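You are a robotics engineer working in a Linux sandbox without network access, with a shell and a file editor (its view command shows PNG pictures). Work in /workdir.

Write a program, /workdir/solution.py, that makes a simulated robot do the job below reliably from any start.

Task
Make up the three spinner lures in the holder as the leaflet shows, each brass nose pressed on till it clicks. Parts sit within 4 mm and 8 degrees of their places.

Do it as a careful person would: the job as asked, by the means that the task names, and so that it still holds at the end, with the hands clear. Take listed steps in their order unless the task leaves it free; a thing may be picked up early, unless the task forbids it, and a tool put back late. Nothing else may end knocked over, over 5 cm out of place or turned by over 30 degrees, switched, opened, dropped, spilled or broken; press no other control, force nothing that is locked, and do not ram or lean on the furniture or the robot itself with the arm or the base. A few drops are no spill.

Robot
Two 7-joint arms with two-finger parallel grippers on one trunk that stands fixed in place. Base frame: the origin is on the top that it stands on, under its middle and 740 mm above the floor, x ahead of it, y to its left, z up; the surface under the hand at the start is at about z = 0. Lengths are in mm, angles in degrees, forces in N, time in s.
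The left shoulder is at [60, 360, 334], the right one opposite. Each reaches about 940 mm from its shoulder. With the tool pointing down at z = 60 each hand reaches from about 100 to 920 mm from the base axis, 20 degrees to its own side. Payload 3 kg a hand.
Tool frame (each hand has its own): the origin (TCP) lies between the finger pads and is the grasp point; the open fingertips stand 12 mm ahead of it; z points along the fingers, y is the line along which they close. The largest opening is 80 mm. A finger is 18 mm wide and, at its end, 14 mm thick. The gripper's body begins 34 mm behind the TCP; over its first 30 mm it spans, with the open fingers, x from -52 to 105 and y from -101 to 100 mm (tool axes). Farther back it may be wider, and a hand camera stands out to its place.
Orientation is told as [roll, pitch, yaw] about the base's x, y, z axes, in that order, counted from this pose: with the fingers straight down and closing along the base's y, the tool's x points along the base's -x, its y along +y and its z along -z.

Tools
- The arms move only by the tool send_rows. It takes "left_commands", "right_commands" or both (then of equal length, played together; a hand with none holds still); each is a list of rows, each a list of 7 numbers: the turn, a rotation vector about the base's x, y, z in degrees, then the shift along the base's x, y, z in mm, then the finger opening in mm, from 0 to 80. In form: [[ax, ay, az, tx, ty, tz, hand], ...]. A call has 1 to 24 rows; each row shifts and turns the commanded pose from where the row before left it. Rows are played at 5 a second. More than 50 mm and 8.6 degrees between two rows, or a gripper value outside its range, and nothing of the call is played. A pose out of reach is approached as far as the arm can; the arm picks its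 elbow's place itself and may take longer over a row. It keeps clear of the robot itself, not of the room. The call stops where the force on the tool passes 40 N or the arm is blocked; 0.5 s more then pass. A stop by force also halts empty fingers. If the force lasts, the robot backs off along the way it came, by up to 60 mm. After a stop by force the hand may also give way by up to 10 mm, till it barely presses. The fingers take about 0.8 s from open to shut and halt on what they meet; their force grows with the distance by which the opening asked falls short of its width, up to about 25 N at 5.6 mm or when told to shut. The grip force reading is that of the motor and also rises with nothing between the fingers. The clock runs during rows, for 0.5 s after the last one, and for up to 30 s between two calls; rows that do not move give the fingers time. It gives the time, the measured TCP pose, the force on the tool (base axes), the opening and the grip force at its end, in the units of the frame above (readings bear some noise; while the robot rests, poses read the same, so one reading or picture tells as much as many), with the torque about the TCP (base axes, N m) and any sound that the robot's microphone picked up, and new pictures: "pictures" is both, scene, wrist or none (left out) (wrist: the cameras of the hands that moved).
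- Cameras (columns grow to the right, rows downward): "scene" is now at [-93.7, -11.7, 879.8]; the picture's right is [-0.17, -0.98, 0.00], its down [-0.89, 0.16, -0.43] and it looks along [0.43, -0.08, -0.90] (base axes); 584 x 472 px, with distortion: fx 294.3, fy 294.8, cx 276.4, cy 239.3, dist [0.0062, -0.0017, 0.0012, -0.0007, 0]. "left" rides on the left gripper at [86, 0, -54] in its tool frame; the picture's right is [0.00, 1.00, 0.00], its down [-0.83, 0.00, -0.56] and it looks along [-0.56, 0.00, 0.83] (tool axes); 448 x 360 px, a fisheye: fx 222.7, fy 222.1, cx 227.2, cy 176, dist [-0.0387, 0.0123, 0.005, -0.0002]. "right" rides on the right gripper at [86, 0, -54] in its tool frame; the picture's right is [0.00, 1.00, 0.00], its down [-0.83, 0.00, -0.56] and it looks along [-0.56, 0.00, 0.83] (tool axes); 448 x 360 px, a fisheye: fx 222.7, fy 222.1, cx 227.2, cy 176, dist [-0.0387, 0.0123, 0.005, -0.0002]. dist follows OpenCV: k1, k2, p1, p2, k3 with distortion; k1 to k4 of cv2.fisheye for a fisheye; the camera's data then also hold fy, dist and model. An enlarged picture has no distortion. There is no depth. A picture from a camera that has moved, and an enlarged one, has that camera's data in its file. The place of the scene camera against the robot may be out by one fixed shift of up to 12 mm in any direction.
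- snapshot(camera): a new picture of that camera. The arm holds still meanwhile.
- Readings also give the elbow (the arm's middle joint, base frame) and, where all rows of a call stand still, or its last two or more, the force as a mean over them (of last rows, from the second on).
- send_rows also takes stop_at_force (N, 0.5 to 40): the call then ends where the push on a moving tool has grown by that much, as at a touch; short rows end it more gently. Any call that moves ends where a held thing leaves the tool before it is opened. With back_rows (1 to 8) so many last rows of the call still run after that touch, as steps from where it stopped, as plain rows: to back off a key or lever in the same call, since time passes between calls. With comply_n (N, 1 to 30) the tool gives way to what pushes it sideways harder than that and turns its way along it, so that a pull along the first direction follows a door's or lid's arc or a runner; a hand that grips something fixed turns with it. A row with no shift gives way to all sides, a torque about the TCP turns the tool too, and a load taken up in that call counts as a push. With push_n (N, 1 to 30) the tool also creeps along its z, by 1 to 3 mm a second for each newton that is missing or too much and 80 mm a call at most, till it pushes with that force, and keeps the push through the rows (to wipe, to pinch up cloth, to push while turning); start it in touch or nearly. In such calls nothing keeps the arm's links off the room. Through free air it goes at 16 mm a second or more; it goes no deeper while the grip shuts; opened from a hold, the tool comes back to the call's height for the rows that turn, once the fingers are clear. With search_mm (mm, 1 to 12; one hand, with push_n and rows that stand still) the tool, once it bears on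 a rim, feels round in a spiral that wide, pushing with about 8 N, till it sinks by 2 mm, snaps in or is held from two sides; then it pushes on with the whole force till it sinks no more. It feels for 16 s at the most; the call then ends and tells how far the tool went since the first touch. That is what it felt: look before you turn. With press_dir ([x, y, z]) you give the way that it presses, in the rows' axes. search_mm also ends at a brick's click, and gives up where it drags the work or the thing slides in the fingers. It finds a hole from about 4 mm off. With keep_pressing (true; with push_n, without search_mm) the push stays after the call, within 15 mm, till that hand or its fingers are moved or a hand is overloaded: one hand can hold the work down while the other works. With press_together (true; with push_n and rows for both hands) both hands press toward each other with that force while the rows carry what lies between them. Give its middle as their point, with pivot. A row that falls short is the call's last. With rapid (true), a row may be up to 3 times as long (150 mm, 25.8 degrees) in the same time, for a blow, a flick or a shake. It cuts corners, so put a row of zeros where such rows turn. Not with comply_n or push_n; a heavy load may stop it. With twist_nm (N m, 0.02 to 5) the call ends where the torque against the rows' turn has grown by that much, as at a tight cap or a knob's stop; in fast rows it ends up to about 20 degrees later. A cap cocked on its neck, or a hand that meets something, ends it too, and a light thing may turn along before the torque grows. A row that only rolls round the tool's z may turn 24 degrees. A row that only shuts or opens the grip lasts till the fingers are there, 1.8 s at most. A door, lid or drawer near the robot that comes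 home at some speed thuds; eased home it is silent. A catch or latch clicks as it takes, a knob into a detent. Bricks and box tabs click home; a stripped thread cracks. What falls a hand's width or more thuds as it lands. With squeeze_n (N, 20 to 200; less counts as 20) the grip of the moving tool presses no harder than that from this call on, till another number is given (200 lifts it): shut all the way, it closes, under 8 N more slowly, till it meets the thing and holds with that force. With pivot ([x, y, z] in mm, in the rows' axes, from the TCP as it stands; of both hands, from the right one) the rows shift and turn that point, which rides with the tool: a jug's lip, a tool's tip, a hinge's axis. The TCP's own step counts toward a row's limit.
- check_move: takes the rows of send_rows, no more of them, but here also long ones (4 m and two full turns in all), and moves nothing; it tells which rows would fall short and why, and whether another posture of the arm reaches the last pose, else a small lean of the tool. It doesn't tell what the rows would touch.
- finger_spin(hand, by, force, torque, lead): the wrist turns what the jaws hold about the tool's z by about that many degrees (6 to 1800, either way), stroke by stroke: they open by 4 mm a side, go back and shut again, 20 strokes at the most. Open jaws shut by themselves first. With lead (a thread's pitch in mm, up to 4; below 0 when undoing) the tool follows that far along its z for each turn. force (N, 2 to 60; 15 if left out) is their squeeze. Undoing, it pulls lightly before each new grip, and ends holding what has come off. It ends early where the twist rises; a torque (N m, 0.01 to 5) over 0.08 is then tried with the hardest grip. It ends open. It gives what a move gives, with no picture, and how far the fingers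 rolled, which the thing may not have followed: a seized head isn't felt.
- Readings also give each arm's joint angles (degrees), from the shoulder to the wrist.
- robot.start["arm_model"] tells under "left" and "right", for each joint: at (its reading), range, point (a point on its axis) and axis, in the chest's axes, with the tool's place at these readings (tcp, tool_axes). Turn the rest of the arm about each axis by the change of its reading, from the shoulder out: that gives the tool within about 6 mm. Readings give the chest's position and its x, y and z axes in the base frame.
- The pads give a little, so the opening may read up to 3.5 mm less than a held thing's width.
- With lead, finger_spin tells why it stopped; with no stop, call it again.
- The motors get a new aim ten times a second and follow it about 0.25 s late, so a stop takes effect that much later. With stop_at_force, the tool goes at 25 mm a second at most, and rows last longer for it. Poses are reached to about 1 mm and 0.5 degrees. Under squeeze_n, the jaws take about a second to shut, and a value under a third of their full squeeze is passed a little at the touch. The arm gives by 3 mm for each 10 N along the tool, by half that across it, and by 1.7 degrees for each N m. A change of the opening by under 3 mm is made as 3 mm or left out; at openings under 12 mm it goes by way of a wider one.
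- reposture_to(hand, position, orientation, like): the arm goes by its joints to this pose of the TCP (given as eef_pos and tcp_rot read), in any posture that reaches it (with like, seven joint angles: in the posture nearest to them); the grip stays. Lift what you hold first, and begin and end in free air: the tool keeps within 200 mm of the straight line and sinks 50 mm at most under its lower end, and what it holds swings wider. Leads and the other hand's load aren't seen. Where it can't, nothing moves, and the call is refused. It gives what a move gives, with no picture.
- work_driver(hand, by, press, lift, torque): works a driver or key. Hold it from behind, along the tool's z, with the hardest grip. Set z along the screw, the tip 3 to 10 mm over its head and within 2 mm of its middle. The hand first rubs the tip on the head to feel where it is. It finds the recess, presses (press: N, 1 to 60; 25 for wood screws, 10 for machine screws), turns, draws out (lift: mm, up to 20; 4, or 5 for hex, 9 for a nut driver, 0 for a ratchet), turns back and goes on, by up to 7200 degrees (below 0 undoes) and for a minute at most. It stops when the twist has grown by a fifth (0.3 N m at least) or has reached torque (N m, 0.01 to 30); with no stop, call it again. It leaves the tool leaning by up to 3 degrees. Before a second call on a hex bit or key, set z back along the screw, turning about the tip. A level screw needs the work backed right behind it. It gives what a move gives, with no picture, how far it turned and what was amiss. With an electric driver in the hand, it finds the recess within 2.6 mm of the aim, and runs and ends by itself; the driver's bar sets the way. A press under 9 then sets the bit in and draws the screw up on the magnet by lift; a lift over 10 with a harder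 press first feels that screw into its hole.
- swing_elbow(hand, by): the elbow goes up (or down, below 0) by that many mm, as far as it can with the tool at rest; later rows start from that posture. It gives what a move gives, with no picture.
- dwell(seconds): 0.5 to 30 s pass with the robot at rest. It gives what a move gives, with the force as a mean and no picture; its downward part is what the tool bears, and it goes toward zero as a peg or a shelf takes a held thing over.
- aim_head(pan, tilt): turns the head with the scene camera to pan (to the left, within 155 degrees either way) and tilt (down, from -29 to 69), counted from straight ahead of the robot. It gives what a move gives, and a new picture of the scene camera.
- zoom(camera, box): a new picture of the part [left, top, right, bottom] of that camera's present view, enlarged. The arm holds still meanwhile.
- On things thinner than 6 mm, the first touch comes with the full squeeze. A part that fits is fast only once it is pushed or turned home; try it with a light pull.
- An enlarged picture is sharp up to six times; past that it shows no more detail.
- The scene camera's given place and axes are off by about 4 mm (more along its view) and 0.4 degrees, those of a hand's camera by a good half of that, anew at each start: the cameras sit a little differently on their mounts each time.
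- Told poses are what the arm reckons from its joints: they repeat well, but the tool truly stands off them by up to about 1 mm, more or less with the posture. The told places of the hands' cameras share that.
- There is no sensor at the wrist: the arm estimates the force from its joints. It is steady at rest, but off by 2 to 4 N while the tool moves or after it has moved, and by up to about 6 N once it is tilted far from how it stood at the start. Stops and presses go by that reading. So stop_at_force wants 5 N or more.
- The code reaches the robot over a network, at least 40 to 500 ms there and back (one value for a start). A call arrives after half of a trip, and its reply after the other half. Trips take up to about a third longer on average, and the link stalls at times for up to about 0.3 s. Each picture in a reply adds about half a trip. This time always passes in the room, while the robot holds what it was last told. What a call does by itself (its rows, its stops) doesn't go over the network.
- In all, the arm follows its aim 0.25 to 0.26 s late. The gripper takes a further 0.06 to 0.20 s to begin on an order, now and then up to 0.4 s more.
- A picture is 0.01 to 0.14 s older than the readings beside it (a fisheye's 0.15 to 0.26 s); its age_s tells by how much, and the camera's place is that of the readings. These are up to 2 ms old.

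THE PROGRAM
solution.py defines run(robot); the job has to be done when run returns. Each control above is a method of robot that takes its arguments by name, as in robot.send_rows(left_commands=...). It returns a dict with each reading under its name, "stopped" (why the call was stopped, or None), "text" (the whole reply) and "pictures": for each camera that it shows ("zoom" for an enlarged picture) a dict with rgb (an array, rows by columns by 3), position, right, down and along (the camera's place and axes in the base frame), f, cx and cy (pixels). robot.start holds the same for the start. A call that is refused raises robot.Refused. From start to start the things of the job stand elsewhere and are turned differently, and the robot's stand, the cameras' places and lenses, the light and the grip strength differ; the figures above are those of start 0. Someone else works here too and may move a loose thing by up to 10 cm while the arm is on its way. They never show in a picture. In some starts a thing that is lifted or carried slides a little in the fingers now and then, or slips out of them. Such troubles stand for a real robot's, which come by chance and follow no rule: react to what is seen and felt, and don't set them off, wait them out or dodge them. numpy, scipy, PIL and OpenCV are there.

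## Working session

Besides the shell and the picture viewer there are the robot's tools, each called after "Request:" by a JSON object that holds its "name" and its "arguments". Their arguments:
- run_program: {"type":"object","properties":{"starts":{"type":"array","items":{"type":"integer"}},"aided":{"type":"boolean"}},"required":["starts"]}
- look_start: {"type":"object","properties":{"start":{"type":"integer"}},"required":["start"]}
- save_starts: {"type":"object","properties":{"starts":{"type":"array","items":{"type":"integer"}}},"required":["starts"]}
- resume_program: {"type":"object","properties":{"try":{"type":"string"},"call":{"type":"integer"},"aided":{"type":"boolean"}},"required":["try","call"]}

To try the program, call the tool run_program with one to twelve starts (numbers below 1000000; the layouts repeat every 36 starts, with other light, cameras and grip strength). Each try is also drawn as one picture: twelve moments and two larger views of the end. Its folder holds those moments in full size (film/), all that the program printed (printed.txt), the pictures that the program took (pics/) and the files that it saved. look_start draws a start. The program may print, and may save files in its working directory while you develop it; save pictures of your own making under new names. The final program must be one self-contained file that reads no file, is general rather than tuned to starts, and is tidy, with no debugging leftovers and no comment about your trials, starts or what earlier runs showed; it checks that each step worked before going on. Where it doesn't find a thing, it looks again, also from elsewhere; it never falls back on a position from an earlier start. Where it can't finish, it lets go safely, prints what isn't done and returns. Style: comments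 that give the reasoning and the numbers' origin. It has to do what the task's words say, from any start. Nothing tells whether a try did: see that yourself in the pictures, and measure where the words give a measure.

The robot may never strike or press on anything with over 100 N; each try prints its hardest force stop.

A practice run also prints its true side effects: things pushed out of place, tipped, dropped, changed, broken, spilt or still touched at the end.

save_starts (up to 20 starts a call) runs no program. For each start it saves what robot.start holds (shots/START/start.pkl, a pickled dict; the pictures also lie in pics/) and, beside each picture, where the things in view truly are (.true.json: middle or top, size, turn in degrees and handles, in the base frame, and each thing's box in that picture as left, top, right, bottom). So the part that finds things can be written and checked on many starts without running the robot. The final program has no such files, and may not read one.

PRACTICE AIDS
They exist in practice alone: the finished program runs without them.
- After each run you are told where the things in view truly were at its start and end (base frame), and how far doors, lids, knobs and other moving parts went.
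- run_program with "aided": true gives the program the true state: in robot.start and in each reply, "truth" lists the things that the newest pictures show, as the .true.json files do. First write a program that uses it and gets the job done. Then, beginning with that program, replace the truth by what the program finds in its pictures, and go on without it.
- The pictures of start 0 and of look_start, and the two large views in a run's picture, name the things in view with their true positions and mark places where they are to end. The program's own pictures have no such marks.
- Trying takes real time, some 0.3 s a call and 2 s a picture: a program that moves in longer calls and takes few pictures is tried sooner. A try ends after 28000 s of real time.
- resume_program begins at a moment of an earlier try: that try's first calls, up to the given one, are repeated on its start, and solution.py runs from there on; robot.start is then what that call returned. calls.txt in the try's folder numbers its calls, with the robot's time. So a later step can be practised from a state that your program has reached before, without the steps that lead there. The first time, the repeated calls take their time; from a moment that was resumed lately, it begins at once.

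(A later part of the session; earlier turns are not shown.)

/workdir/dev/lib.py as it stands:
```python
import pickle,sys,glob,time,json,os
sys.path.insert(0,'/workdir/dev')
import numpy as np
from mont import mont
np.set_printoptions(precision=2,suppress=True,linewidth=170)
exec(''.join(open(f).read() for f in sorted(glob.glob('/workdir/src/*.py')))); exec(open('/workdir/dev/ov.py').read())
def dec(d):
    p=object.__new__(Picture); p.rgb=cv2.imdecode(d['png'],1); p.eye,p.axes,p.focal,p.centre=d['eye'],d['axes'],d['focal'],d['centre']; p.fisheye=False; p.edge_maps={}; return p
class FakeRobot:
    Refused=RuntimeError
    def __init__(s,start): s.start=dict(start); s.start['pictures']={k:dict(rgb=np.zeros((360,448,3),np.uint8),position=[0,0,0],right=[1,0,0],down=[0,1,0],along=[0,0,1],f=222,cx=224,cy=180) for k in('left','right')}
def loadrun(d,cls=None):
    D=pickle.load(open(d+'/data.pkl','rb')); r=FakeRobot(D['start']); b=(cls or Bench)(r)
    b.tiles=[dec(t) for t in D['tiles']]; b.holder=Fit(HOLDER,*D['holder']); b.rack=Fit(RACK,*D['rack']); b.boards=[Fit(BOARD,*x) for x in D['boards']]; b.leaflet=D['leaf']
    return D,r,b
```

```bash
cd /workdir && cat src/h_know.py src/i_scout.py
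```

```text
# ---------------------------------------------------------------------------------------------
# Telling the parts apart
# ---------------------------------------------------------------------------------------------

SURE = 0.55  # a part that is there bears out 0.6 to 0.9 of its outline, clutter up to 0.45


def attitudes(shape, leaning):
    """Axes in which the shape rests on a flat top or, if `leaning`, against an edge as well."""
    # Each entry: roll about the shape's x, pitch about its y, and the yaws worth telling apart.
    if shape is PROPELLER:
        flat = [(0, 0, range(0, 180, 10)), (90, 0, range(0, 180, 10))]
        more = [(roll, pitch, range(0, 180, 10)) for roll, pitch in ((30, 0), (-30, 0))]
        more += [(roll, 18, range(0, 360, 10)) for roll in (0, 45, 90, 135)]
    elif shape is NOSE:
        flat = [(0, 0, range(0, 180, 15)), (0, 90, range(0, 360, 12))]
        more = [(0, pitch, range(0, 360, 12)) for pitch in (22, 45, 68, 112)]
    elif shape is BODY:
        flat = [(0, 0, [0]), (0, 90, range(0, 360, 5))]
        more = [(0, pitch, range(0, 360, 5)) for pitch in (70, 80, 98)]
    else:
        flat = [(0, 0, [0]), (0, 90, range(0, 180, 20))]
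        more = [(0, pitch, range(0, 360, 30)) for pitch in (22, 45, 68)]
    return [turn(yaw * UP) @ turn([0, pitch, 0]) @ turn([roll, 0, 0])
            for roll, pitch, yaws in flat + (more if leaning else []) for yaw in yaws]


def recognise(pictures, place, shapes, obstacles, reach):
    """The best fit of any of the shapes with its middle within `reach` of the place, or None."""
    hidden = covered_by(obstacles, place)

    def guesses(shape, middle, leaning):
        return [Fit(shape, middle - axes @ shape.middle, axes) for axes in attitudes(shape, leaning)]

    fits = []
    for shape in shapes:
        # A part's middle may be anywhere from 5 above the bench to 7 above the holder.
        rough = scan(guesses(shape, at_height(place, 17), False), pictures, lattice(reach, 1.2, range(-12, 16, 3)), 1.2)[0]
        if rough.share > 0.2:
            close = scan(guesses(shape, rough.middle, True), pictures, lattice(4, 0.8, range(-4, 5, 2)))
            close = close[:3] + [guess for guess in close[3:] if guess.tilt < 1][:1]
            close = [refine(guess, pictures, (2, 2, 2), (12, 12, 12), hidden=hidden) for guess in close]
            # A bead looks much the same from all sides; in doubt it stands as beads mostly do.
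            fits.append(max(close, key=lambda fit: fit.share + 0.04 * (fit.tilt < 8)))
    # A straight edge can pass for a lying nose, but that nose would lie half inside something.
    fits = [fit for fit in fits if fit.share > SURE and fit.length > 30
            and not any(thing.holds(fit.middle, 2) for thing in obstacles)]
    if not fits:
        return None
    fit = max(fits, key=lambda fit: fit.evidence)
    if fit.shape not in (NOSE, BODY) and fit.tilt > 90:
        fit = fit.turned(180 * fit.axes[:, 0])  # beads and propellers are alike at both ends
    return coloured(settled(fit), pictures)


def find_standing(guesses, pictures, hidden, reach, heights=(0,), sway=1):
    """A thing that stands like a guess, give or take `sway` degrees, within `reach` and at one of the heights; or None."""
    rough = scan(guesses, pictures, lattice(reach, 0.8, heights), hidden=hidden)[0]
    fit = refine(rough, pictures, (2, 2, min(np.ptp(heights), 2)), (sway, sway, 5), hidden=hidden)
    return coloured(fit, pictures) if fit.share > SURE and fit.length > 15 else None


def find_hole(place, pictures):
    """The rim of the holder's hole that lies within 4 mm of the place, or None."""
    hole = refine(scan([Fit(HOLE, place, np.eye(3))], pictures, lattice(4, 0.5))[0], pictures, (2, 2, 0), (0, 0, 0))
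    return hole if hole.share > 0.6 else None


def settled(fit):
    """A fit that is all but upright or lying is exactly so, and rests on the nearest top."""
    for pitch in (0, 90):
        # The outline of a bead tells its tilt only to some 10 degrees.
        if abs(fit.tilt - pitch) < {BODY: 6, NOSE: 8}.get(fit.shape, 14):
            fit = fit.turned((fit.tilt - pitch) * unit(np.cross(fit.axes[:, 2], UP)))
    gaps = fit.points[:, 2].min() - LEVELS
    gap = gaps[np.abs(gaps).argmin()]
    return replace(fit, place=fit.place - gap * UP) if abs(gap) < 2.5 else fit


def tint_mismatch(rgb, surroundings, colour):
    """The squared distance from a colour, in units of what light and camera make it vary by."""
    rgb = np.asarray(rgb) + 4.0
    chroma = rgb / rgb.max() @ np.exp(2j * np.pi / 3 * np.arange(3))
    hue, saturation, brightness = TINTS[colour]
    return (saturation * abs(chroma) * (2 * np.sin((np.angle(chroma) - np.radians(hue)) / 2) / 0.07) ** 2
            + ((abs(chroma) - saturation) / 0.1) ** 2
            + (np.log(rgb.max() / (np.max(surroundings) + 4.0) / brightness) / 0.3) ** 2)


def coloured(fit, pictures):
    inner, outer = [], []
    for picture in pictures:
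        mask = np.zeros(picture.rgb.shape[:2], np.uint8)
        for solid in PAINTED.get(fit.shape, fit.shape.solids):
            pixels = picture.project(fit.place + solid @ fit.axes.T)
            cv2.fillConvexPoly(mask, cv2.convexHull(np.round(pixels).astype(np.int32)), 1)
        inner.append(picture.rgb[cv2.erode(mask, np.ones((5, 5))) > 0])
        outer.append(picture.rgb[mask == 0])
    grey = [[128, 128, 128]]  # stands in where the part lies outside the pictures
    inner, outer = (np.median(np.vstack([*pixels, grey]), axis=0) for pixels in (inner, outer))
    return replace(fit, mismatch={colour: tint_mismatch(inner, outer, colour) for colour in PALETTE[fit.shape]})


def footprints(fit):
    """Obstacles that stand for a part."""
    if fit.shape is BODY and fit.tilt < 20:
        # As thick as the body all the way up: a thin wire would pass between the hand's balls.
        wire = 90 * fit.axes[:, 2]
        return [block(fit.place + wire / 2, yaw_of(wire), np.hypot(*wire[:2]), 0, fit.points[:, 2].max(), 7.5)]
    things = []
    for points in [fit.place + solid @ fit.axes.T for solid in fit.shape.solids] if fit.shape is BODY else [fit.points]:
        middle, (length, width), yaw = cv2.minAreaRect(points[:, :2].astype(np.float32))
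        rounding = 0.4 * min(length, width)
        things.append(block(middle, yaw, length - 2 * rounding, width - 2 * rounding, points[:, 2].max(), rounding, points[:, 2].min()))
    return things


def camera_error(sightings, spread, slack, places, guess=(), views=0):
    """Solve for a camera's error (see Picture.corrected) from where things showed in its pictures.

    `sightings` holds (number of the view, picture, key, apparent place). places(unknowns) gives
    the true places by their keys, and `guess` starts those unknowns off. The error is expected to
    be as large as `spread`, and each of the `views` to be out by `slack` on its own.
    """
    def misfit(values):
        error, unknowns, shifts = np.split(values, [6, 6 + len(guess)])
        true, shifts = places(unknowns), shifts.reshape(-1, 3)
        misses = [(picture.corrected(error).project(true[key] + shifts[view]) - picture.project(apparent))
                  / picture.pixels_per_mm(apparent) for view, picture, key, apparent in sightings]
        return np.r_[error / spread, shifts.ravel() / slack, np.ravel(misses) / (slack / 3)]

    values = least_squares(misfit, np.r_[np.zeros(6), guess, np.zeros(3 * views)], loss="soft_l1", f_scale=2.0).x
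    return values[:6], values[6:6 + len(guess)]


# ---------------------------------------------------------------------------------------------
# Keeping track of where everything is
# ---------------------------------------------------------------------------------------------

@dataclass(eq=False)
class Lure:
    mark: int                                  # index into MARKS
    hole: np.ndarray                           # the middle of its rim
    parts: dict = field(default_factory=dict)  # what sits on it so far, by shape
    clicked: bool = False
    doubtful: bool = False                     # whether a part may have got onto it unseen
    trouble: str = ""                          # why the work on it was given up


class Scout:
    """Knows the bench and the parts on it, and takes the arms there. One arm is out at a time."""

    def __init__(self, robot):
        self.bench = Bench(robot)
        near, far = ("right", "left")[::self.bench.side]
        # Parked like this, the arms are out of each other's way and of the head camera's view.
        self.arms = [Arm(robot, far, [32, -42, 0, 135, 0, 87, 0], self.bench.spot(130, 290, 250)),
                     Arm(robot, near, [-60, -10, 0, 125, 0, 65, 0], self.bench.spot(130, 560, 250))]
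        self.active = None
        self.parts, self.lures = [], []
        self.unsure = []     # obstacles for bodies that may stand about unmeasured
        self.blanks = []     # places where a close look found nothing
        self.clues = []      # places near which a part has gone missing
        self.sightings = []  # (place by a hand camera, place by the uncorrected head camera)

    def placed(self):
        return [fit for lure in self.lures for fit in lure.parts.values()]

    def obstacles(self, arm=None, without=()):
        things = self.bench.obstacles() + self.unsure
        things += [thing for fit in self.parts + self.placed() if fit not in without for thing in footprints(fit)]
        for other in self.arms:
            if arm not in (None, other):
                things += [post(other.base, 100, 750), post(other.home_place, 120, 900)]
        return things

    def park(self):
        if self.active:
            self.active.travel(self.obstacles(self.active), self.active.home)
            self.active = None

    def go(self, poses, load=()):
        """Bring an arm above the cheapest of the poses that it finds a way to, and return that."""
        poses = [pose for pose in poses if np.isfinite(pose.cost)]
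        for _ in range(min(len(poses), 6)):
            pose = min(poses, key=lambda pose: pose.price)
            if pose.arm is not self.active:
                self.park()
                self.active = pose.arm
            try:
                pose.arm.travel(self.obstacles(pose.arm), pose.posture, load)
                return pose
            except Slipped:
                raise
            except Setback:
                pose.shun()
                poses.remove(pose)
        raise Setback("no arm finds a way there")

    def viewpoints(self, arm, place, yaws, tilts, distances, spread, subject=None):
        """Poses that aim the hand camera at the place, dearer the more of it is hidden from them."""
        grid = np.array(list(itertools.product(yaws, tilts, distances)), float)
        axes = np.array([tool_axes(yaw, tilt) for yaw, tilt, _ in grid])
        poses = arm.rate(self.obstacles(arm), place - axes[:, :, 2] * grid[:, 2:], axes, arm.gap,
                         shifts=[(0, y, 8) for y in np.linspace(-spread - 6, spread + 6, 5)])
        hidden, ring = covered_by(self.obstacles(without=[subject]), place), place + circle(9, 3, sides=6)[:6]
        for pose, (_, tilt, distance) in zip(poses, grid):
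            if np.isfinite(pose.cost):
                eyes = [pose.place + pose.axes @ (arm.mount[0] + [0, side * spread, 0]) for side in (-1, 1)]
                pose.cost += 0.4 * distance + 0.2 * abs(tilt) + sum(60 * hidden(ring, eye).mean() for eye in eyes)
                pose.cost += 0.04 * np.abs(pose.posture - arm.posture).sum()
        return poses

    def glance(self, place, reach, subject=None, like=None):
        """Two close pictures of a place, and the pose they were taken from.

        An arm's error changes with its posture, so what is to be gripped in the pose `like` is
        best measured from one much like it.
        """
        yaws = np.arange(0, 360, 30) + (yaw_of(like.axes[:, 1]) if like else 0)
        poses = [pose for arm in self.arms
                 for pose in self.viewpoints(arm, place, yaws, (-30, -15, 0, 15, 30, 45), (55, 85, 125, 175), 28, subject)]
        for pose in poses if like else ():
            pose.cost += 0.25 * np.abs(pose.posture - like.posture).sum() if pose.arm is like.arm else 120
        pose = self.go(poses)
        try:
            return pose.arm.look_twice(place, reach, 28), pose
        except Setback:
            pose.shun()
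            raise

    def set_up(self):
        """Map the bench, set the cameras right on the holder and read its marks."""
        bench = self.bench
        if not bench.tiles:
            for arm in self.arms:
                arm.move(at_height(arm.place, max(arm.place[2], 400)), step=45)
                arm.set_fingers(30)
                arm.travel(bench.obstacles(), arm.home)
        self.park()
        bench.photograph()
        bench.map()
        self.unsure = [block(bench.rack.place, yaw_of(bench.rack.axes[:, 0]), 2 * RACK_PITCH, 0, WIRE_TIP, 20)]
        apparent = bench.uncorrected(at_height(bench.holder.place, HOLDER_TOP))
        pictures = [picture for arm in self.arms[::-1] for picture in self.calibrate(arm)]
        self.sightings = [(at_height(bench.holder.place, HOLDER_TOP), apparent)]
        self.correct_head()
        self.read_marks(pictures)

    def calibrate(self, arm):
        """Find a hand camera's error, and the holder's place, from views of the holes from all round."""
        holder, pictures, sightings = self.bench.holder, [], []
        middle, arm.camera_error = at_height(holder.place, HOLDER_TOP), np.zeros(6)
        for yaw in yaw_of(self.bench.inward) + np.arange(0, 360, 60):
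            try:
                self.go(self.viewpoints(arm, middle, yaw + np.array([-15, 0, 15]), (-25, -12, 0, 15, 30), (60, 90), 0))
            except Setback:
                continue
            pictures.append(arm.look(middle, 85))
            guesses = [Fit(HOLES, holder.place, turn(change * UP) @ holder.axes) for change in (-1.5, 0, 1.5)]
            row = scan(guesses, pictures[-1:], lattice(24, 1), blur=1.2)[0]
            for k in (-1, 0, 1):
                hole = find_hole(row.place + row.axes @ [k * HOLE_PITCH, 0, HOLDER_TOP], pictures[-1:])
                if hole:
                    sightings.append((len(pictures) - 1, pictures[-1], k, hole.place))
        if len(sightings) < 7:
            raise Setback(f"the {arm.side} camera does not see the holder's holes")

        def holes(pose):
            return {k: at_height(pose, HOLDER_TOP) + k * HOLE_PITCH * heading(pose[2]) for k in (-1, 0, 1)}

        # The mounts are out by some 2.5 mm and 0.25 degrees, the arm by 0.35 mm from view to view.
        arm.camera_error, pose = camera_error(sightings, np.repeat([2.5, 0.25], 3), 0.35, holes,
                                              [*holder.place[:2], yaw_of(holder.axes[:, 0])], len(pictures))
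        self.bench.holder = Fit(HOLDER, at_height(pose, 0), turn(pose[2] * UP))
        return [picture.corrected(arm.camera_error) for picture in pictures]

    def correct_head(self):
        """Set the head camera right by what the hand cameras have measured, and map the bench anew."""
        places = [place for place, _ in self.sightings]
        sightings = [(index, self.bench.tiles[0], index, apparent) for index, (_, apparent) in enumerate(self.sightings)]
        self.bench.camera_error, _ = camera_error(sightings, np.repeat([8, 0.4], 3), 1.2, lambda _: places, views=len(places))
        self.bench.map()

    def read_marks(self, pictures):
        """Each hole has a coloured mark below it, on the holder's front."""
        holder, mismatch = self.bench.holder, np.zeros((3, 3))
        holes = [holder.place + holder.axes @ [k * HOLE_PITCH, 0, HOLDER_TOP] for k in (-1, 0, 1)]
        front = -np.sign(holder.axes[:, 1] @ self.bench.inward) * holder.axes[:, 1]
        patch = 24 * front + np.array([[holder.axes @ [x, 0, z] for x in (-6, 0, 6)] for z in (-14, -12, -10)])
        for picture, (column, hole) in itertools.product(pictures, enumerate(holes)):
            colours, inside = picture.sample(hole + patch)
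            if inside.all() and unit(picture.eye - hole - patch[1, 1]) @ front > 0.2:
                rgb, surroundings = (np.median(pixels, axis=(0, 1)) for pixels in (colours, picture.rgb))
                mismatch[:, column] += [tint_mismatch(rgb, surroundings, colour) for colour in MARKS]
        if not mismatch.all():
            raise Setback("the holder's marks are not to be seen")
        self.lures = [Lure(mark, holes[column]) for mark, column in zip(*linear_sum_assignment(mismatch))]

    def inspect(self, place, shapes, subject=None, like=None, reach=14):
        """Look closely at a place, and list what is found within `reach` in place of `subject`.

        With no shapes given, the place is the foot of a standing body.
        """
        obstacles = self.obstacles(without=[subject])
        if shapes:
            pictures, pose = self.glance(place, reach + 22, subject, like)
            fit = recognise(pictures, place, shapes, obstacles, reach)
        else:
            pictures, pose = self.glance(place + 45 * UP, 55, subject, like)
            hidden = covered_by([self.bench.outline(self.bench.rack)], place)
            # The rack's holes are wide enough for a body to lean by 15 degrees.
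            leans = [np.zeros(3)] + [lean * heading(yaw) for lean in (9, 14) for yaw in range(0, 360, 15)]
            fit = find_standing([Fit(BODY, place, turn(lean)) for lean in leans], pictures, hidden, reach, sway=2)
            fit = fit and settled(fit)
        if fit is None:
            pose.shun()  # so that a second look comes from elsewhere
        self.parts = [part for part in self.parts if part is not subject
                      and not (fit and level_distance(part.middle, fit.middle) < 8)] + [fit] * bool(fit)
        return fit

    def remeasure(self, part, like=None):
        standing = part.shape is BODY and part.tilt < 20
        fit = self.inspect(*((part.place, []) if standing else (part.middle, [part.shape])), part, like)
        if fit is None:
            if standing:
                self.unsure.append(post(part.place, 30, WIRE_TIP))
            self.clues.append(part.middle)
            raise Setback(f"the {part.shape.name} is no longer where it was")
        return fit

    def lacking(self, shape):
        """The lures that still wait for such a part."""
        return [lure for lure in self.lures if shape not in lure.parts and not lure.trouble]

    def missing(self):
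        return [shape for shape in SEAT if sum(part.shape is shape for part in self.parts) < len(self.lacking(shape))]

    def take_stock(self):
        """Measure the bodies in the rack, then whatever stands out in the head camera's pictures."""
        rack = self.bench.rack
        slots = [rack.place + rack.axes @ [k * RACK_PITCH, 0, RACK_FLOOR] for k in (-1, 0, 1)]
        slots = [slot for slot in slots if all(level_distance(slot, part.place) > 12 for part in self.parts)]
        for slot in slots:
            if BODY in self.missing():
                self.unsure = [post(other, 25, WIRE_TIP) for other in slots]
                self.inspect(slot, [])
        self.follow(self.bench.pictures)

    def follow(self, pictures, from_head=True):
        """Inspect the blobs in the pictures that no known part explains, until nothing is missing."""
        standing = [thing for fit in self.parts + self.placed() if fit.points[:, 2].max() > 45 for thing in footprints(fit)]
        leads = [(strength - 0.2 * sum(level_distance(place, blank) < 10 for blank in self.blanks), place)
                 for strength, place in self.bench.blobs(pictures, standing)]
        # Blobs over 0.3 are parts, and are taken in one pass along the bench; weaker ones may be.
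        for strength, place in sorted(leads, key=lambda lead: (-min(lead[0], 0.3), lead[1] @ self.bench.along)):
            missing = self.missing()
            if BODY not in missing:
                self.unsure = []
            if not missing or strength < 0:
                break
            if any(beside(thing, place) < 6 for part in self.parts for thing in footprints(part)):
                continue
            try:
                fit = self.inspect(place, [shape for shape in SEAT if shape is not BODY or BODY in missing])
            except Setback:
                fit = None
            if fit is None:
                self.blanks.append(place)
            elif from_head:
                self.sightings.append((fit.middle, self.bench.uncorrected(place)))
        if BODY not in self.missing():
            self.unsure = []

    def survey(self):
        self.park()
        self.bench.photograph()
        self.bench.map()
        self.take_stock()

    def sweep(self, places):
        """Search round the places with the hand cameras, which see what is hidden from the head."""
        for place in places:
            if not self.missing():
                break
            with suppress(Setback):
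                pose = self.go([pose for arm in self.arms for pose in
                                self.viewpoints(arm, at_height(place, 8), range(0, 360, 45), (-25, 0, 20, 40), (200,), 0)])
                self.follow([pose.arm.look(at_height(place, 8), 135)], from_head=False)

    def search_near(self):
        clues, self.clues = self.clues, []
        self.sweep(clues[::-1])

    def search_hiding_places(self):
        """Look under the mast's bar and behind the holder and the rack, then on top of these two."""
        stands = self.bench.holder, self.bench.rack
        self.sweep([(58, 0), (0, -65 * self.bench.side)] + [stand.place + y * stand.axes[:, 1] for stand in stands for y in (-33, 33)])
        for stand, x in itertools.product(stands, (-60, -20, 20, 60)):
            if self.missing():
                with suppress(Setback):
                    self.inspect(stand.place + stand.axes @ [x, 0, 26], self.missing(), reach=28)

    def search_everywhere(self):
        self.sweep([self.bench.spot(inward, along) for along in (400, 200, 600, 0, 800) for inward in (100, -100, 300)])

    def search(self, wanting):
        """Look further and further afield for as long as wanting() holds."""
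        for stage in (self.search_near, self.survey, self.search_hiding_places, self.search_everywhere):
            if wanting():
                stage()

    def choices(self, shape, lure):
        """The known parts of that shape that have the lure's colour, the one seen last first."""
        wanted = [PALETTE[shape][other.mark] for other in self.lacking(shape)]
        parts = [part for part in self.parts[::-1] if part.shape is shape]
        mismatch = np.reshape([part.mismatch[colour] for part in parts for colour in wanted], (len(parts), len(wanted)))
        colours = [part.colour for part in parts]
        if len(parts) >= len(wanted):
            # In a full set, the best sharing out is safer than one part's own best match.
            for row, column in zip(*linear_sum_assignment(mismatch)):
                colours[row] = wanted[column] if mismatch[row, column] < 20 else colours[row]
        return [part for part, colour in zip(parts, colours) if colour == PALETTE[shape][lure.mark]]

    def find(self, shape, lure):
        """The part of that shape for the lure. It is searched for if need be."""
        def wanting():
            return not self.choices(shape, lure)

        for part in [part for part in self.parts if part.shape is shape and shape not in self.missing()]:
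            if wanting():
                self.remeasure(part)  # its colour may have been misread
        self.search(wanting)
        if wanting():
            raise Hopeless(f"the {PALETTE[shape][lure.mark]} {shape.name} is nowhere to be seen")
        return self.choices(shape, lure)[0]
```

```bash
cd /workdir && cat src/f_things.py src/g_bench.py; cat dev/lg.sh; cat dev/st.py; ls runs | tail -30
```

```text
# ---------------------------------------------------------------------------------------------
# The things of the job. Their sizes were measured in close-up pictures of the hand cameras.
# ---------------------------------------------------------------------------------------------

def bore_rims(height):
    return [(circle(1.8, 0), -UP), (circle(1.8, height), UP)]


def bead(name, height, radii):
    half = list(zip(np.multiply([0, 0.07, 0.2, 0.5], height), radii))
    return Shape(name, [lathed(*half, *[(height - h, r) for h, r in half])], bore_rims(height))


def blade(way):
    outline, pitch = [(5, 2.6), (14, 4.8), (19.4, 4.0), (21.3, 1.9)], np.radians(36)
    return np.array([(way * along, way * side * half * np.cos(pitch) - way * skin * np.sin(pitch),
                      5 + side * half * np.sin(pitch) + skin * np.cos(pitch))
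                     for along, half in outline for side in (-1, 1) for skin in (-0.4, 0.4)])


# A propeller's blades and a nose's eye lie along the x axis.
EYE = lathed((-0.4, 3.15), (0.4, 3.15))[:, [0, 2, 1]] + 23.7 * UP
BIG_BEAD = bead("big bead", 14, [5.45, 6.85, 7.5, 7.8])
SMALL_BEAD = bead("small bead", 11, [4.8, 5.5, 6.05, 6.4])
PROPELLER = Shape("propeller", [lathed((0, 5), (0.4, 5.4), (9.6, 5.4), (10, 5)), blade(1), blade(-1)], bore_rims(10))
NOSE = Shape("nose", [lathed((0, 6.35), (14.1, 6.35), (18.1, 5.2), (20.8, 2.1)), EYE], [(circle(2.35, 0), -UP)])
BODY = Shape("body", [lathed((0, 4), (3.5, 6.9), (32, 6.9), (40, 5.2)), lathed((40, 1.05), (87.3, 1.05), (90, 0))])


def slab(name, length, width, height, rims=()):
    top = cuboid(length, width, height)[[1, 3, 7, 5, 1]]
    return Shape(name, [cuboid(length, width, height)], [(top, UP), *rims], spacing=2.0)


HOLDER_TOP, HOLE_PITCH, HOLE_RADIUS = 24.0, 60.0, 7.4
HOLE = Shape("hole", [], [(circle(HOLE_RADIUS, 0), UP)], spacing=1.0)
HOLES = Shape("holes", [], [(circle(HOLE_RADIUS, HOLDER_TOP, (k * HOLE_PITCH, 0)), UP) for k in (-1, 0, 1)], spacing=1.0)
HOLDER = slab("holder", 156, 48, HOLDER_TOP, HOLES.rims)
BOARD_TOP = 12.0
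BOARD = slab("board", 184, 124, BOARD_TOP)
RACK = slab("rack", 160, 44, 18)
RACK_PITCH, RACK_FLOOR = 52.0, 4.0
LEVELS = np.array([0, RACK_FLOOR, BOARD_TOP, 18, HOLDER_TOP])  # of the tops that a part may rest on

# The leaflet, step by step: the part, the height at which its underside comes to sit, and its
# colour for the holes with the yellow, the green and the blue mark.
MARKS = ("yellow", "green", "blue")
LEAFLET = [(BODY, 6.0, MARKS),
           (BIG_BEAD, 46.0, ("red", "orange", "pink")),
           (PROPELLER, 60.0, ("gold", "silver", "gold")),
           (SMALL_BEAD, 70.0, ("black", "white", "yellow")),
           (NOSE, 82.0, ("brass", "brass", "brass"))]
SEAT = {shape: seat for shape, seat, _ in LEAFLET}
PALETTE = {shape: colours for shape, _, colours in LEAFLET}
WIRE_TIP = SEAT[BODY] + 90

# Hue, saturation, and brightness over the surroundings', as the hand cameras see them.
TINTS = {"red": (1, 0.64, 1.2), "orange": (21, 0.64, 1.5), "pink": (-12, 0.35, 1.4),
         "gold": (39, 0.6, 1.15), "brass": (39, 0.6, 1.15), "silver": (30, 0.08, 1.3),
         "black": (30, 0.06, 0.45), "white": (30, 0.07, 1.5), "yellow": (46, 0.7, 1.5),
         "green": (115, 0.45, 0.6), "blue": (223, 0.54, 1.05)}
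# A body's foot is sunk in its hole and its waist has black bands, so its colour is read above these.
PAINTED = {BODY: [lathed((27, 6.9), (40, 5.2))]}


# ---------------------------------------------------------------------------------------------
# The bench
# ---------------------------------------------------------------------------------------------

def best_rectangle(image, length, width, yaws):
    """Column, row and turn of the rectangle (in pixels) that stands out most from its border."""
    reach = int(np.hypot(length, width) / 2) + 8
    x, y = np.meshgrid(*[np.arange(-reach, reach + 1.0)] * 2)
    best = []
    for yaw in yaws:
        edge = beside(block((0, 0), yaw, length, width, 0), np.dstack([x, y]))
        inner, border = edge < 0, (edge > 0) & (edge < 6)
        scores = cv2.filter2D(image, -1, (inner / inner.sum() - border / border.sum()).astype(np.float32))
        _, score, _, (column, row) = cv2.minMaxLoc(scores)
        best.append((score, column, row, yaw))
    return max(best)


def shadow(obstacle, eye, z):
    """Points that span what an obstacle hides from a camera, on the level z."""
    x, y, cos, sin, half_length, half_width, top, rounding, bottom = obstacle
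    corners = cuboid(2 * half_length, 2 * half_width, top - bottom) @ [[cos, sin, 0], [-sin, cos, 0], [0, 0, 1]]
    corners = (corners[:, None] + circle(rounding + 2, bottom, (x, y), sides=12)).reshape(-1, 3)
    corners[:, 2] = np.minimum(corners[:, 2], 0.7 * eye[2])
    return eye + (corners - eye) * (eye[2] - z) / (eye[2] - corners[:, 2:])


class Bench:
    """Where the large things stand. `inward` points at the wall, `along` runs beside it."""

    def __init__(self, robot):
        self.robot = robot
        # The robot stands on the bench at 45 degrees to the wall, its head turned to the work.
        self.side = 1 if robot.start["head pan, tilt"][0] < 0 else -1
        self.inward, self.along = heading(45 * self.side), heading(-45 * self.side)
        self.camera_error = np.zeros(6)
        self.tiles, self.boards, self.holder, self.rack, self.leaflet = [], [], None, None, None

    def spot(self, inward, along, z=0.0):
        return np.multiply.outer(inward, self.inward) + np.multiply.outer(along, self.along) + z * UP

    def photograph(self):
        """Cover the reach of both arms with enlarged pictures of the head camera."""
        whole = Picture(self.robot.aim_head(pan=-30 * self.side, tilt=62)["pictures"]["scene"])
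        boxes = [whole.box_round(self.spot(inward, along), 175) for inward in (-20, 260) for along in (20, 280, 540, 800)]
        self.tiles = [Picture(self.robot.zoom(camera="scene", box=box)["pictures"]["zoom"]) for box in boxes]

    @property
    def pictures(self):
        return [tile.corrected(self.camera_error) for tile in self.tiles]

    def uncorrected(self, place):
        """Where something that is seen at the place would be seen without the camera's correction."""
        raw, picture = self.tiles[0], self.pictures[0]
        return raw.eye + raw.axes @ picture.axes.T @ (place - picture.eye)

    def top_view(self, pictures, pitch, z, obstacles=()):
        """The pictures joined into a view from above, with the grey of the bench as 1 in each colour.

        Returns the view, where it is known, and the places of its pixels. What the obstacles hide
        is left out.
        """
        points = self.spot(*np.meshgrid(np.arange(-240, 500, pitch), np.arange(-130, 980, pitch), indexing="ij"), z)
        view, known = np.ones(points.shape, np.float32), np.zeros(points.shape[:2], bool)
        for picture in pictures:
            colours, inside = picture.sample(points)
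            colours, inside = colours + np.float32(8), inside.astype(np.uint8)
            for obstacle in obstacles:
                hidden = (shadow(obstacle, picture.eye, z) - points[0, 0]) @ np.c_[self.along, self.inward] / pitch
                cv2.fillConvexPoly(inside, cv2.convexHull(np.round(hidden).astype(np.int32)), 0)
            shared, new = (inside > 0) & known, (inside > 0) & ~known
            if new.any():
                # Each picture has an exposure of its own.
                ratios = view[shared] / colours[shared] if shared.sum() > 100 else 1 / colours[new]
                view[new] = colours[new] * np.median(ratios, axis=0)
                known |= new
        if known.any():
            view[known] /= np.median(view[known], axis=0)
        return view, known, points

    def map(self):
        """Find the leaflet, the holder, the two boards and the rack."""
        pitch = 2.0
        view, _, points = self.top_view(self.pictures, pitch, 6)
        inward = points @ self.inward
        light = cv2.blur(view.min(axis=2), (3, 3))
        wood = (view[..., 0] > 1.5 * view[..., 2]).astype(np.float32)

        count, labels, stats, _ = cv2.connectedComponentsWithStats(((light > 1.3) & (inward > 200)).astype(np.uint8))
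        paper = labels == 1 + np.argmax(stats[1:, cv2.CC_STAT_AREA]) if count > 1 else labels < 0
        if paper.sum() * pitch ** 2 < 8000:
            raise Setback("the leaflet is not to be seen")
        # Its foot is the longest side of its outline that faces the robot.
        hull = cv2.approxPolyDP(cv2.convexHull(cv2.findNonZero(paper.astype(np.uint8))), 2, True)[:, 0]
        sides = [(a, b) for a, b in zip(hull, np.roll(hull, -1, axis=0)) if b[0] > a[0]]
        a, b = (points[row, column] for column, row in max(sides, key=lambda ends: ends[1][0] - ends[0][0]))
        self.leaflet = at_height((a + b) / 2, 0), unit(b - a)
        behind = (points - self.leaflet[0]) @ self.behind_leaflet > -6

        def find(shape, image, yaws):
            length, width, _ = np.ptp(shape.points, axis=0)
            score, column, row, yaw = best_rectangle(image, length / pitch, width / pitch, yaws)
            if score < 0.15:
                raise Setback(f"the {shape.name} is not to be seen")
            direction = np.cos(np.radians(yaw)) * self.along + np.sin(np.radians(yaw)) * self.inward
            fit = self.measure(Fit(shape, at_height(points[row, column], 0), turn(yaw_of(direction) * UP)))
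            image[beside(self.outline(fit), points) < 4] = image.min()
            return fit

        if self.holder is None:
            self.holder = find(HOLDER, np.where(behind | (inward < -40), 1, np.clip(light, 1, 1.6)), range(-6, 7, 3))
        wood[behind] = 0
        self.boards = [find(BOARD, wood, range(-90, 90, 3)) for _ in range(2)]
        self.rack = find(RACK, wood, range(-90, 90, 3))

    def measure(self, guess):
        """Fit a thing that stands flat on the bench in the head camera's pictures."""
        pictures = sorted(self.pictures, key=lambda p: np.abs(p.project(guess.middle) - np.array(p.rgb.shape[1::-1]) / 2).max())[:2]
        guesses = [replace(guess, axes=turn(yaw * UP) @ guess.axes) for yaw in (-3, -1.5, 0, 1.5, 3)]
        return refine(scan(guesses, pictures, lattice(18, 1), blur=1.5)[0], pictures, (3, 3, 0), (0, 0, 2))

    @property
    def behind_leaflet(self):
        return self.side * np.cross(UP, self.leaflet[1])

    @staticmethod
    def outline(fit):
        return block(fit.place, yaw_of(fit.axes[:, 0]), *np.ptp(fit.shape.points, axis=0))

    def ground(self, place):
        return BOARD_TOP * any(beside(self.outline(board), place) < 0 for board in self.boards)

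    def robot_parts(self):
        """The wall, the foot of the head's mast with the bar that overhangs it, and the arms' bases."""
        return [block(self.spot(1050, 0), yaw_of(self.inward), 1000, 4000, 2000),
                post((0, 0), 49.5, 80), block((-15, 0), 0, 160, 42, 105, 6, bottom=76), block((-160, 0), 0, 240, 140, 130),
                post((60, 360), 95, 420), post((60, -360), 95, 420)]

    def tall_things(self):
        """All that stands up from the bench, but for the boards."""
        if self.leaflet is None:
            # Not mapped yet: keep above the leaflet's height everywhere.
            return self.robot_parts() + [block(self.spot(250, 450), yaw_of(self.along), 1000, 700, 270)]
        things = self.robot_parts() + [self.outline(self.holder), self.outline(self.rack)]
        yaw = yaw_of(self.holder.axes[:, 0])
        for x in (-30, 30):
            # The holder's four lugs, with their bolts.
            things.append(block(self.holder.place + x * self.holder.axes[:, 0], yaw, 24, 92, 4))
            things += [post(self.holder.place + self.holder.axes @ [x, y, 0], 5, 6.5) for y in (-35, 35)]
        # The leaflet is a tent 420 wide, 193 deep and 265 high.
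        foot, direction = self.leaflet
        for z in np.arange(0, 265, 26.5):
            things.append(block(foot + 96 * self.behind_leaflet, yaw_of(direction), 430, 197 - z * 193 / 265, z + 26.5))
        return things

    def obstacles(self):
        # The mast itself hides none of the bench from the head, which sits behind it.
        things = self.tall_things() + [post((0, 0), 22, 1200)]
        for board in self.boards:
            things.append(self.outline(board))
            things += [post(board.place + board.axes @ [x, y, 0], 2, 18) for x in (-62, 0, 62) for y in (-36, 36)]
        return things

    def blobs(self, pictures, standing):
        """Places where something the size of a part stands out, with its strength, the plainest first.

        `standing` holds further obstacles that are to be left out of the pictures.
        """
        pitch = 1.5
        view, known, points = self.top_view(pictures, pitch, 8, self.tall_things() + standing)
        tone = np.log(cv2.GaussianBlur(view, (0, 0), 0.5))
        # What is hidden is taken for bare bench, as bright as the bench near by.
        bare = (known & (np.abs(tone[..., 0] - tone[..., 2]) < 0.15)).astype(np.float32)
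        near = cv2.blur(tone * bare[..., None], (61, 61)) / (cv2.blur(bare, (61, 61))[..., None] + 1e-3)
        tone = np.where(known[..., None], tone, near)
        # Channels: brightness, and two of hue, which no shadow changes.
        tone = cv2.transform(tone, np.array([[0.6, 0.6, 0.6], [1.4, 0, -1.4], [0.8, -1.6, 0.8]]))
        # A part differs from what lies round it in every direction; the edge of a board does not.
        yaws = [*range(0, 360, 20), *(yaw_of(board.axes[:, 0]) + k for board in self.boards for k in (0, 90, 180, 270))]
        contrast = np.full(known.shape, 0.6, np.float32)
        for yaw in yaws:
            differences = []
            for distance in (17, 30):
                column, row = distance / pitch * heading(yaw) @ np.c_[self.along, self.inward]
                step = tone - cv2.warpAffine(tone, np.float32([[1, 0, -column], [0, 1, -row]]), known.shape[::-1],
                                             borderMode=cv2.BORDER_REPLICATE)
                # Shadows take away up to about a quarter of the light.
                step[..., 0] = np.maximum(np.maximum(step[..., 0], 0), -0.7 * step[..., 0] - 0.25)
                differences.append(np.sqrt(cv2.transform(step ** 2, np.ones((1, 3)))))
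            contrast = np.minimum(contrast, np.maximum(*differences))
        strength = cv2.GaussianBlur(np.maximum(contrast - 0.07, 0) * known, (0, 0), 4.5 / pitch)
        peaks = (strength == cv2.dilate(strength, np.ones((11, 11)))) & (strength > 0.05)
        return sorted(zip(strength[peaks], points[peaks]), key=lambda peak: -peak[0])


#!/bin/sh
# usage: lg.sh RUN lo hi
awk -v lo=$2 -v hi=$3 '{n=substr($1,2)+0; if(n>=lo && n<=hi) print}' /workdir/runs/$1/log.txt | sed 's/share //; s/stopped in row/row/; s/ ([a-z]* hand): the force on the tool changed.*\[(/ [(/; s/array(//g; s/  */ /g; s/\[ /[/g; s/\.0* / /g' | cut -c1-${4:-190}
import re,glob,sys,numpy as np
np.set_printoptions(precision=1,suppress=True,linewidth=170)
def vec(s): return np.array([float(x) for x in re.findall(r'-?\d+\.?\d*(?:e-?\d+)?',s)])
rows=[]
for f in sorted(glob.glob('runs/%s/log.txt'%sys.argv[1])):
    L=open(f).read().split('\n'); holes=None; cur=None
    for l in L:
        if ' lures [' in l: holes=[vec(x) for x in re.findall(r'array\((\[.*?\])\)',l)]
        if '  entry' in l and 'None' not in l:
            m=re.search(r'entry (\[.*?\]) (\w+) (\[.*?\]) tilt (-?\d+)',l); cur=dict(run=f[5:17],n=l.split()[0][1:],e=vec(m[1]),arm=m[2],q=vec(m[3]),tilt=int(m[4]),stops=[])
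        elif cur and 'in hand' in l:
            cur['name']=l.split('in hand')[1].split('share')[0].strip(); cur['moved']=vec(re.search(r'moved (\[.*?\])',l)[1]); cur['at']=vec(re.search(r' at (\[.*?\])',l)[1]); cur['pt']=float(re.search(r'tilt (\S+)',l)[1])
        elif cur and 'stopped' in l: cur['stops'].append(vec(l.split("', [")[1])[:3])
        elif cur and 'let go' in l and 'at' in cur:
            p=vec(re.search(r'part (\[.*?\])',l)[1]); t=vec(re.search(r'let go at (\[.*?\])',l)[1]); h=min(holes,key=lambda h:np.linalg.norm(h[:2]-p[:2])); d=(p-h-cur['e'])[:2]
            hi=[s for s in cur['stops'] if s[2]-t[2]>8]
            print(cur['run'],cur['n'].rjust(4),cur['name'].ljust(18),cur['arm'].ljust(5),'tilt%4d'%cur['tilt'],'pt %.0f'%cur['pt'],'entry',cur['e'][:2],'moved',cur['moved'],'letgo-entry',d,'%.1f'%np.linalg.norm(d),'pecks',len(hi),[((s-t)[:2]+d).round(1).tolist() for s in hi]); cur=None
020_start144
021_start146
021_start149
021_start152
021_start154
022_start180
022_start181
022_start183
022_start187
022_start188
022_start194
022_start197
022_start199
023_start199
024_start55
025_start216
025_start233
025_start234
025_start235
026_start217
026_start219
026_start223
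026_start224
026_start230
026_start271
027_start224
028_start224
029_start224
030_start220
031_start220
```

```bash
cd /workdir && grep -n -i "sweeping\|shove\|PRINT\|shift?" runs/026_start271/log.txt | cut -c1-260 | head -60; ls runs/026_start271; cat dev/sim.py | head -120
```

```text
40:[213 395s]  shift? big bead [ 223.18 -195.22    7.  ] later 7 Grip 3s
41:[213 395s]  shift? propeller [368.9  -75.83   5.  ] later 7 Grip 3s
42:[213 395s]  shift? big bead [ 270.77 -259.52    7.  ] later 30 Grip 4s
43:[213 395s]  shift? nose [ 317.37 -254.94    6.33] later 263 Grip 2s
44:[213 395s]  shift? nose [ 317.37 -254.94    6.33]  196 Grip 3s
45:[213 395s] PRINT moving the brass nose to where there is more room
47:[219 424s]  shift? nose [ 317.48 -255.14    6.34]  195 Grip 2s
52:[240 464s]  shift? nose [ 456.01 -229.94    6.35] later 111 Grip 4s
53:[240 464s]  shift? nose [ 456.01 -229.94    6.35]  190 Grip 5s
54:[240 464s]  shift? small bead [59.18 -7.55  5.5 ]  inf NoneType 2s
55:[240 464s] PRINT sweeping the yellow small bead out into the open
60:[254 513s]  shove yellow small bead share 0.84 at [59.18 -7.55  0.  ] tilt 0.0 yaw 1 | ('big orange bead', array([-163.82,  186.45,   -1.5 ]), 0) by [ -0. -90.   0.] stroke [  -0. -140.    0.] paddle left cost 10 room 15.0 yaw -0 tilt 45 at [117.15  55.73  
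61:[265 540s]   shoved to [ 59.18 -97.55   5.5 ]
67:[293 581s] PRINT the small bead is no longer where it was
70:[302 596s]  shift? small bead [ 48.04 -54.14   5.5 ]  inf NoneType 2s
71:[302 596s] PRINT sweeping the yellow small bead out into the open
76:[316 635s]  shove yellow small bead share 0.95 at [ 48.04 -54.14   0.  ] tilt 0.0 yaw -0 | ('big orange bead', array([-174.96,  139.86,   -1.5 ]), 0) by [45.   77.94  0.  ] stroke [47.5  82.27  0.  ] paddle left cost 8 room 15.0 yaw -30 tilt 45 at [ 86.33 -
77:[325 656s]   shoved to [93.04 23.8   5.5 ]
84:[351 694s] PRINT the small bead is no longer where it was
87:[365 719s]  shift? small bead [105.89   7.65   5.5 ]  inf NoneType 2s
88:[365 719s] PRINT the yellow small bead is out of the hands' reach
99:[403 794s] PRINT yellow lure: yellow body in place
100:[403 794s] PRINT green lure: green body in place
101:[403 794s] PRINT blue lure: blue body in place
112:[437 850s] PRINT yellow lure: red big bead in place
123:[469 906s] PRINT green lure: orange big bead in place
134:[506 972s] PRINT blue lure: pink big bead in place
145:[541 1032s] PRINT yellow lure: gold propeller in place
146:[541 1032s]  shift? propeller [ 622.17 -284.26    5.  ]  33 Grip 2s
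149:[551 1052s]  shift? propeller [ 621.83 -283.61    5.  ]  33 Grip 2s
164:[606 1152s] PRINT green lure: silver propeller in place
175:[637 1206s] PRINT blue lure: gold propeller in place
186:[673 1266s] PRINT yellow lure: black small bead in place
197:[706 1322s] PRINT green lure: white small bead in place
198:[706 1322s]  shift? small bead [105.89   7.65   5.5 ]  inf NoneType 2s
200:[706 1322s] PRINT no room to take the yellow small bead
201:[707 1326s]  shift? small bead [105.89   7.65   5.5 ]  inf NoneType 2s
203:[707 1326s] PRINT no room to take the yellow small bead
204:[707 1326s]  shift? nose [307.53  32.24   6.35]  39 Grip 2s
207:[716 1345s]  shift? nose [307.77  32.16   6.35]  39 Grip 1s
231:[769 1446s] PRINT yellow lure: brass nose in place
232:[769 1446s]  shift? nose [ 584.   -168.82    6.35]  174 Grip 6s
235:[776 1463s]  shift? nose [ 583.96 -169.      6.35]  172 Grip 2s
240:[788 1494s]  shift? nose [371.1  -52.88   6.34]  44 Grip 4s
243:[794 1507s]  shift? nose [371.85 -52.85   6.33]  43 Grip 2s
268:[851 1613s] PRINT green lure: brass nose in place
269:[854 1619s] PRINT The yellow lure is done.
270:[854 1619s] PRINT The green lure is done.
271:[854 1619s] PRINT The blue lure is not done: no room to take the yellow small bead.
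calls.txt
film
film.png
log.txt
pics
printed.txt
save.pkl
solution.py
# kinematic stand-in for the robot: checks the planning on the shown layouts and on random ones
exec(open('/workdir/dev/lib.py').read())
import copy, builtins, traceback
W={**pickle.load(open('/workdir/dev/world0.pkl','rb')),**pickle.load(open('/workdir/dev/world1.pkl','rb'))}
DIRS=sorted(W,key=lambda s:s[-3:]); SH={s.name:s for s in SEAT}
try: LITE=pickle.load(open('/workdir/dev/lite.pkl','rb'))
except FileNotFoundError:
    LITE={}
    for d in DIRS:
        D=pickle.load(open('/workdir/'+d+'/data.pkl','rb')); LITE[d]=dict(start={k:v for k,v in D['start'].items() if k!='pictures'},leaf=D['leaf'])
    pickle.dump(LITE,open('/workdir/dev/lite.pkl','wb'))
VERB=int(os.environ.get('V',0))
def say(*a):
    if VERB: builtins.print('[%d]'%R.calls,*a,flush=True)
def print(*a):
    say('PRINT',*a)
    if 'in place' not in str(a[0]) and 'is done' not in str(a[0]): R.notes.append(str(a[0]))
def tinted(f,c): return replace(f,mismatch={k:0. if k==c else 30. for k in PALETTE[f.shape]},share=.9,length=50)
class Sim(FakeRobot):
    def __init__(s,d,seed):
        super().__init__(LITE[d]['start']); s.d=d; s.calls=s.pics=s.picks=0; s.notes=[]; s.held=None; s.rng=np.random.default_rng(seed); s.seed=seed
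        s.k={a:Kinematics(s.start,a) for a in('left','right')}; s.q={a:np.array(s.start[a+'_joint angles'],float) for a in s.k}; s.gap={a:80. for a in s.k}; s.on=[]; s.heard=None; s.worst=0
    def populate(s,job):
        b=job.bench; w=W[s.d]; b.leaflet=LITE[s.d]['leaf']
        b.holder,b.rack,*b.boards=[Fit(sh,*x) for sh,x in zip((HOLDER,RACK,BOARD,BOARD),w['big'])]; s.job=job
        parts=[Fit(SH[n],p,a) for n,p,a,m,_ in w['parts'] if s.seed==0 or n=='body']; s.parts=parts
        if os.environ.get('MAST'):
            rng=s.rng; sh=[BIG_BEAD,SMALL_BEAD,PROPELLER,NOSE][rng.integers(4)]; parts[:]=[p for p in parts if p.shape is not sh]; b_=b
            while True:
                f=Fit(sh,rng.uniform(55,125)*heading(yaw_of(b.along)+rng.uniform(-70,70)),turn(rng.uniform(0,360)*UP)@turn([0,90*(sh is NOSE),0])); f=replace(f,place=f.place-f.points[:,2].min()*UP)
                if min(beside(t,f.points).min() for t in b.obstacles() if not t.bottom)>1: parts.append(f); s.notes.append('MAST %s %s'%(sh.name,np.round(f.middle[:2]))); break
        for sh in SEAT:
            while sum(p.shape is sh for p in parts)<3: parts.append(s.scatter(sh))
            for p,c in zip([p for p in parts if p.shape is sh],s.rng.permutation(PALETTE[sh])): p.__dict__.update(tinted(p,c).__dict__)
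    def scatter(s,sh,near=None,spread=100):
        b=s.job.bench
        while True:
            X=b.spot(s.rng.uniform(-65,310),s.rng.uniform(20,790)) if near is None else at_height(near+s.rng.uniform(-spread,spread,3),0)
            lying=sh in (NOSE,BODY) or s.rng.random()<(.04 if near is None else .5)
            f=Fit(sh,X,turn(s.rng.uniform(0,360)*UP)@turn([0,90*lying,0] if sh is not PROPELLER else [90*lying,0,0])); f=replace(f,place=f.place-f.points[:,2].min()*UP)
            things=b.obstacles()+[t for p in s.parts+s.on for t in footprints(p)]
            for bd in b.boards:
                if beside(b.outline(bd),f.points).max()<-2: f=replace(f,place=f.place+12*UP); things.remove(b.outline(bd))
            if min(beside(t,f.points).min()-(30 if t.top>120 else 0) for t in things)>(4 if near is None else 1) and level_distance(X,b.spot(-212,297))>155: return f
    def reply(s):
        s.calls+=1; out={'stopped':None,'heard':s.heard}; s.heard=None
        for a,k in s.k.items():
            p,A,_,_=k.forward(s.q[a][None]); out.update({a+'_eef_pos':p[0],a+'_tcp_rot':Rotation.from_matrix(A[0]@FINGERS_DOWN).as_euler('xyz',degrees=True),a+'_joint angles':s.q[a],a+'_contact_force':np.zeros(3),a+'_finger_gap':s.gap[a]})
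        if s.calls>2500: raise SystemExit
        return out
    def check(s,a,qs,what):
        if s.job.bench.holder is None or not s.job.scout.lures: return
        p,A,_,_=s.k[a].forward(qs); things=s.job.bench.obstacles()+[t for f in s.parts+s.on if what=='travel' or level_distance(f.middle,p[-1])>45 and level_distance(f.middle,p[0])>45 for t in footprints(f)]
        c=clearance(things,*hand_balls(p,A,s.gap[a])).min()
        if c<-1.5: s.notes.append('HIT %s %.0f at call %d'%(what,c,s.calls)); say(s.notes[-1])
    def reposture_to(s,hand,position,orientation,like):
        s.check(hand,np.linspace(s.q[hand],like,5),'travel'); s.q[hand]=np.array(like); s.slip(hand); return s.reply()
    def slip(s,a):
        if s.held and s.rng.random()<SLIP:
            p=s.k[a].forward(s.q[a][None])[0][0]
            if 1: f=s.scatter(s.held.shape,p,60); s.parts.append(tinted(f,s.held.colour)); s.held=None; s.gap[a]=0; s.notes.append('slip')
    def send_rows(s,stop_at_force=None,**kw):
        (key,rows),=kw.items(); a=key[:-9]; rows=np.array(rows); k=s.k[a]; (p,),(A,),_,_=k.forward(s.q[a][None]); q0=s.q[a]
        if np.abs(rows[:,:6]).max()>0:
            for r in rows: p=p+r[3:6]; A=turn(r[:3])@A
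            q,_=k.refine(p[None],A[None],q0[None]); s.q[a]=q[0]; s.check(a,np.linspace(q0,q[0],4),'rows')
            if s.held and s.held.shape is NOSE and abs(s.held.carried(p,A).place[2]-82)<1.5: s.heard='snap'
        o=rows[-1,6]
        if o==0 and s.gap[a]>0 and not s.held:
            f=min(s.parts,key=lambda f:level_distance(f.middle,p),default=None); s.gap[a]=0
            if f and s.want and f.shape is s.want.held.shape and np.linalg.norm(f.seen_from(p,A).middle-s.want.held.middle)<4: s.parts.remove(f); s.held=replace(s.want.held,mismatch=f.mismatch); s.gap[a]=s.want.width-.4; s.picks+=1
        elif o>0:
            s.gap[a]=o
            if s.held:
                f=s.held.carried(p,A); s.held=None; l=[l for l in s.job.scout.lures if level_distance(l.hole,f.place)<3]
                if l: s.on.append(replace(f,place=at_height(l[0].hole,SEAT[f.shape])))
                else:
                    s.parts.append(landed(f,s.job.bench.ground(f.middle)))
        return s.reply()
def look(s,place,reach): R.calls+=1; R.pics+=1; return None
Arm.look=look
def set_up(s):
    R.populate(R.job); b=s.bench
    for a in s.arms: R.q[a.side]=a.home.copy(); R.gap[a.side]=30.; a.read(R.reply()); a.aim,a.aim_axes,a.opening=a.place,a.axes,30.; a.mount=np.array([86,0,-54.]),np.eye(3)
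    s.unsure=[block(b.rack.place,yaw_of(b.rack.axes[:,0]),104,0,96,20)]
    s.lures=[Lure(k,b.holder.place+b.holder.axes@[(k-1)*60,0,24]) for k in range(3)]; R.calls+=60
Scout.set_up=set_up; Scout.correct_head=lambda s:None; Bench.photograph=lambda s:None; Bench.map=lambda s:None; Bench.uncorrected=lambda s,p:p
Bench.blobs=lambda s,p,st:[(.5,at_height(f.middle,8)) for f in R.parts if not(f.shape is BODY and f.tilt<20)]
def recognise(pictures,place,shapes,obstacles,reach=14):
    c=[f for f in R.parts if f.shape in shapes and level_distance(f.middle,place)<reach]; return replace(min(c,key=lambda f:level_distance(f.middle,place))) if c else None
def find_standing(guesses,pictures,hidden,reach,heights=(0,),sway=1):
    c=[f for f in R.parts+R.on if f.shape is guesses[0].shape and level_distance(f.place,guesses[0].place)<reach]; return replace(c[0]) if c else None
def find_hole(place,pictures): return Fit(HOLE,place,np.eye(3))
Job.look_in_hand=lambda s:(look(0,0,0),True)[1]
def pdesc(p): return '%s cost %.0f room %.1f yaw %.0f tilt %.0f nw %s q %s' % (p.arm.side, p.cost, p.room, yaw_of(p.axes[:, 1]) - 90, np.degrees(np.arctan2(p.axes[2, 0], -p.axes[2, 2])), nw(p.place), np.round(p.posture))
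def nw(p): return np.round([p@R.job.bench.inward,p@R.job.bench.along]).astype(int)
_pick=Job.pick
def pick(s,part,grip):
    R.want=grip; say('pick',part.shape.name,'tilt %.0f'%part.tilt,nw(part.middle),'open %.0f'%grip.opening,pdesc(grip.pose))
    if grip.pose.cost>60: R.notes.append('dear %s %s %.0f r%.1f'%(part.shape.name,nw(part.middle),grip.pose.cost,grip.pose.room))
    _pick(s,part,grip)
Job.pick=pick
_shove=Job.shove
def shove(s,part,d):
    R.want=None; say('shove',part.shape.name,nw(part.middle),'by',nw(d.shift),'stroke',nw(d.stroke),pdesc(d.pose)); R.notes.append('%s %s %s %.0f r%.1f'%('paddle' if s.grip else 'drag' if d.from_above else 'shove',part.shape.name,nw(part.middle),d.pose.cost,d.pose.room))
    _shove(s,part,d)
    f=min(R.parts,key=lambda f:level_distance(f.middle,part.middle)); f.place=f.place+d.shift; f.place[2]+=s.bench.ground(f.middle)-f.points[:,2].min()
Job.shove=shove
_go=Scout.go
def go(s,poses,load=()):
    p=_go(s,poses,load)
    if load: say('  to',pdesc(p))
    return p
Scout.go=go
SLIP=float(os.environ.get('SLIP',0))
def one(i,seed):
    global R
    R=Sim(DIRS[i],seed); t=time.process_time(); job=R.job=Job(R)
    try: job.do(); job.attempt(job.scout.park)
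    except SystemExit: R.notes.append('CAP')
```

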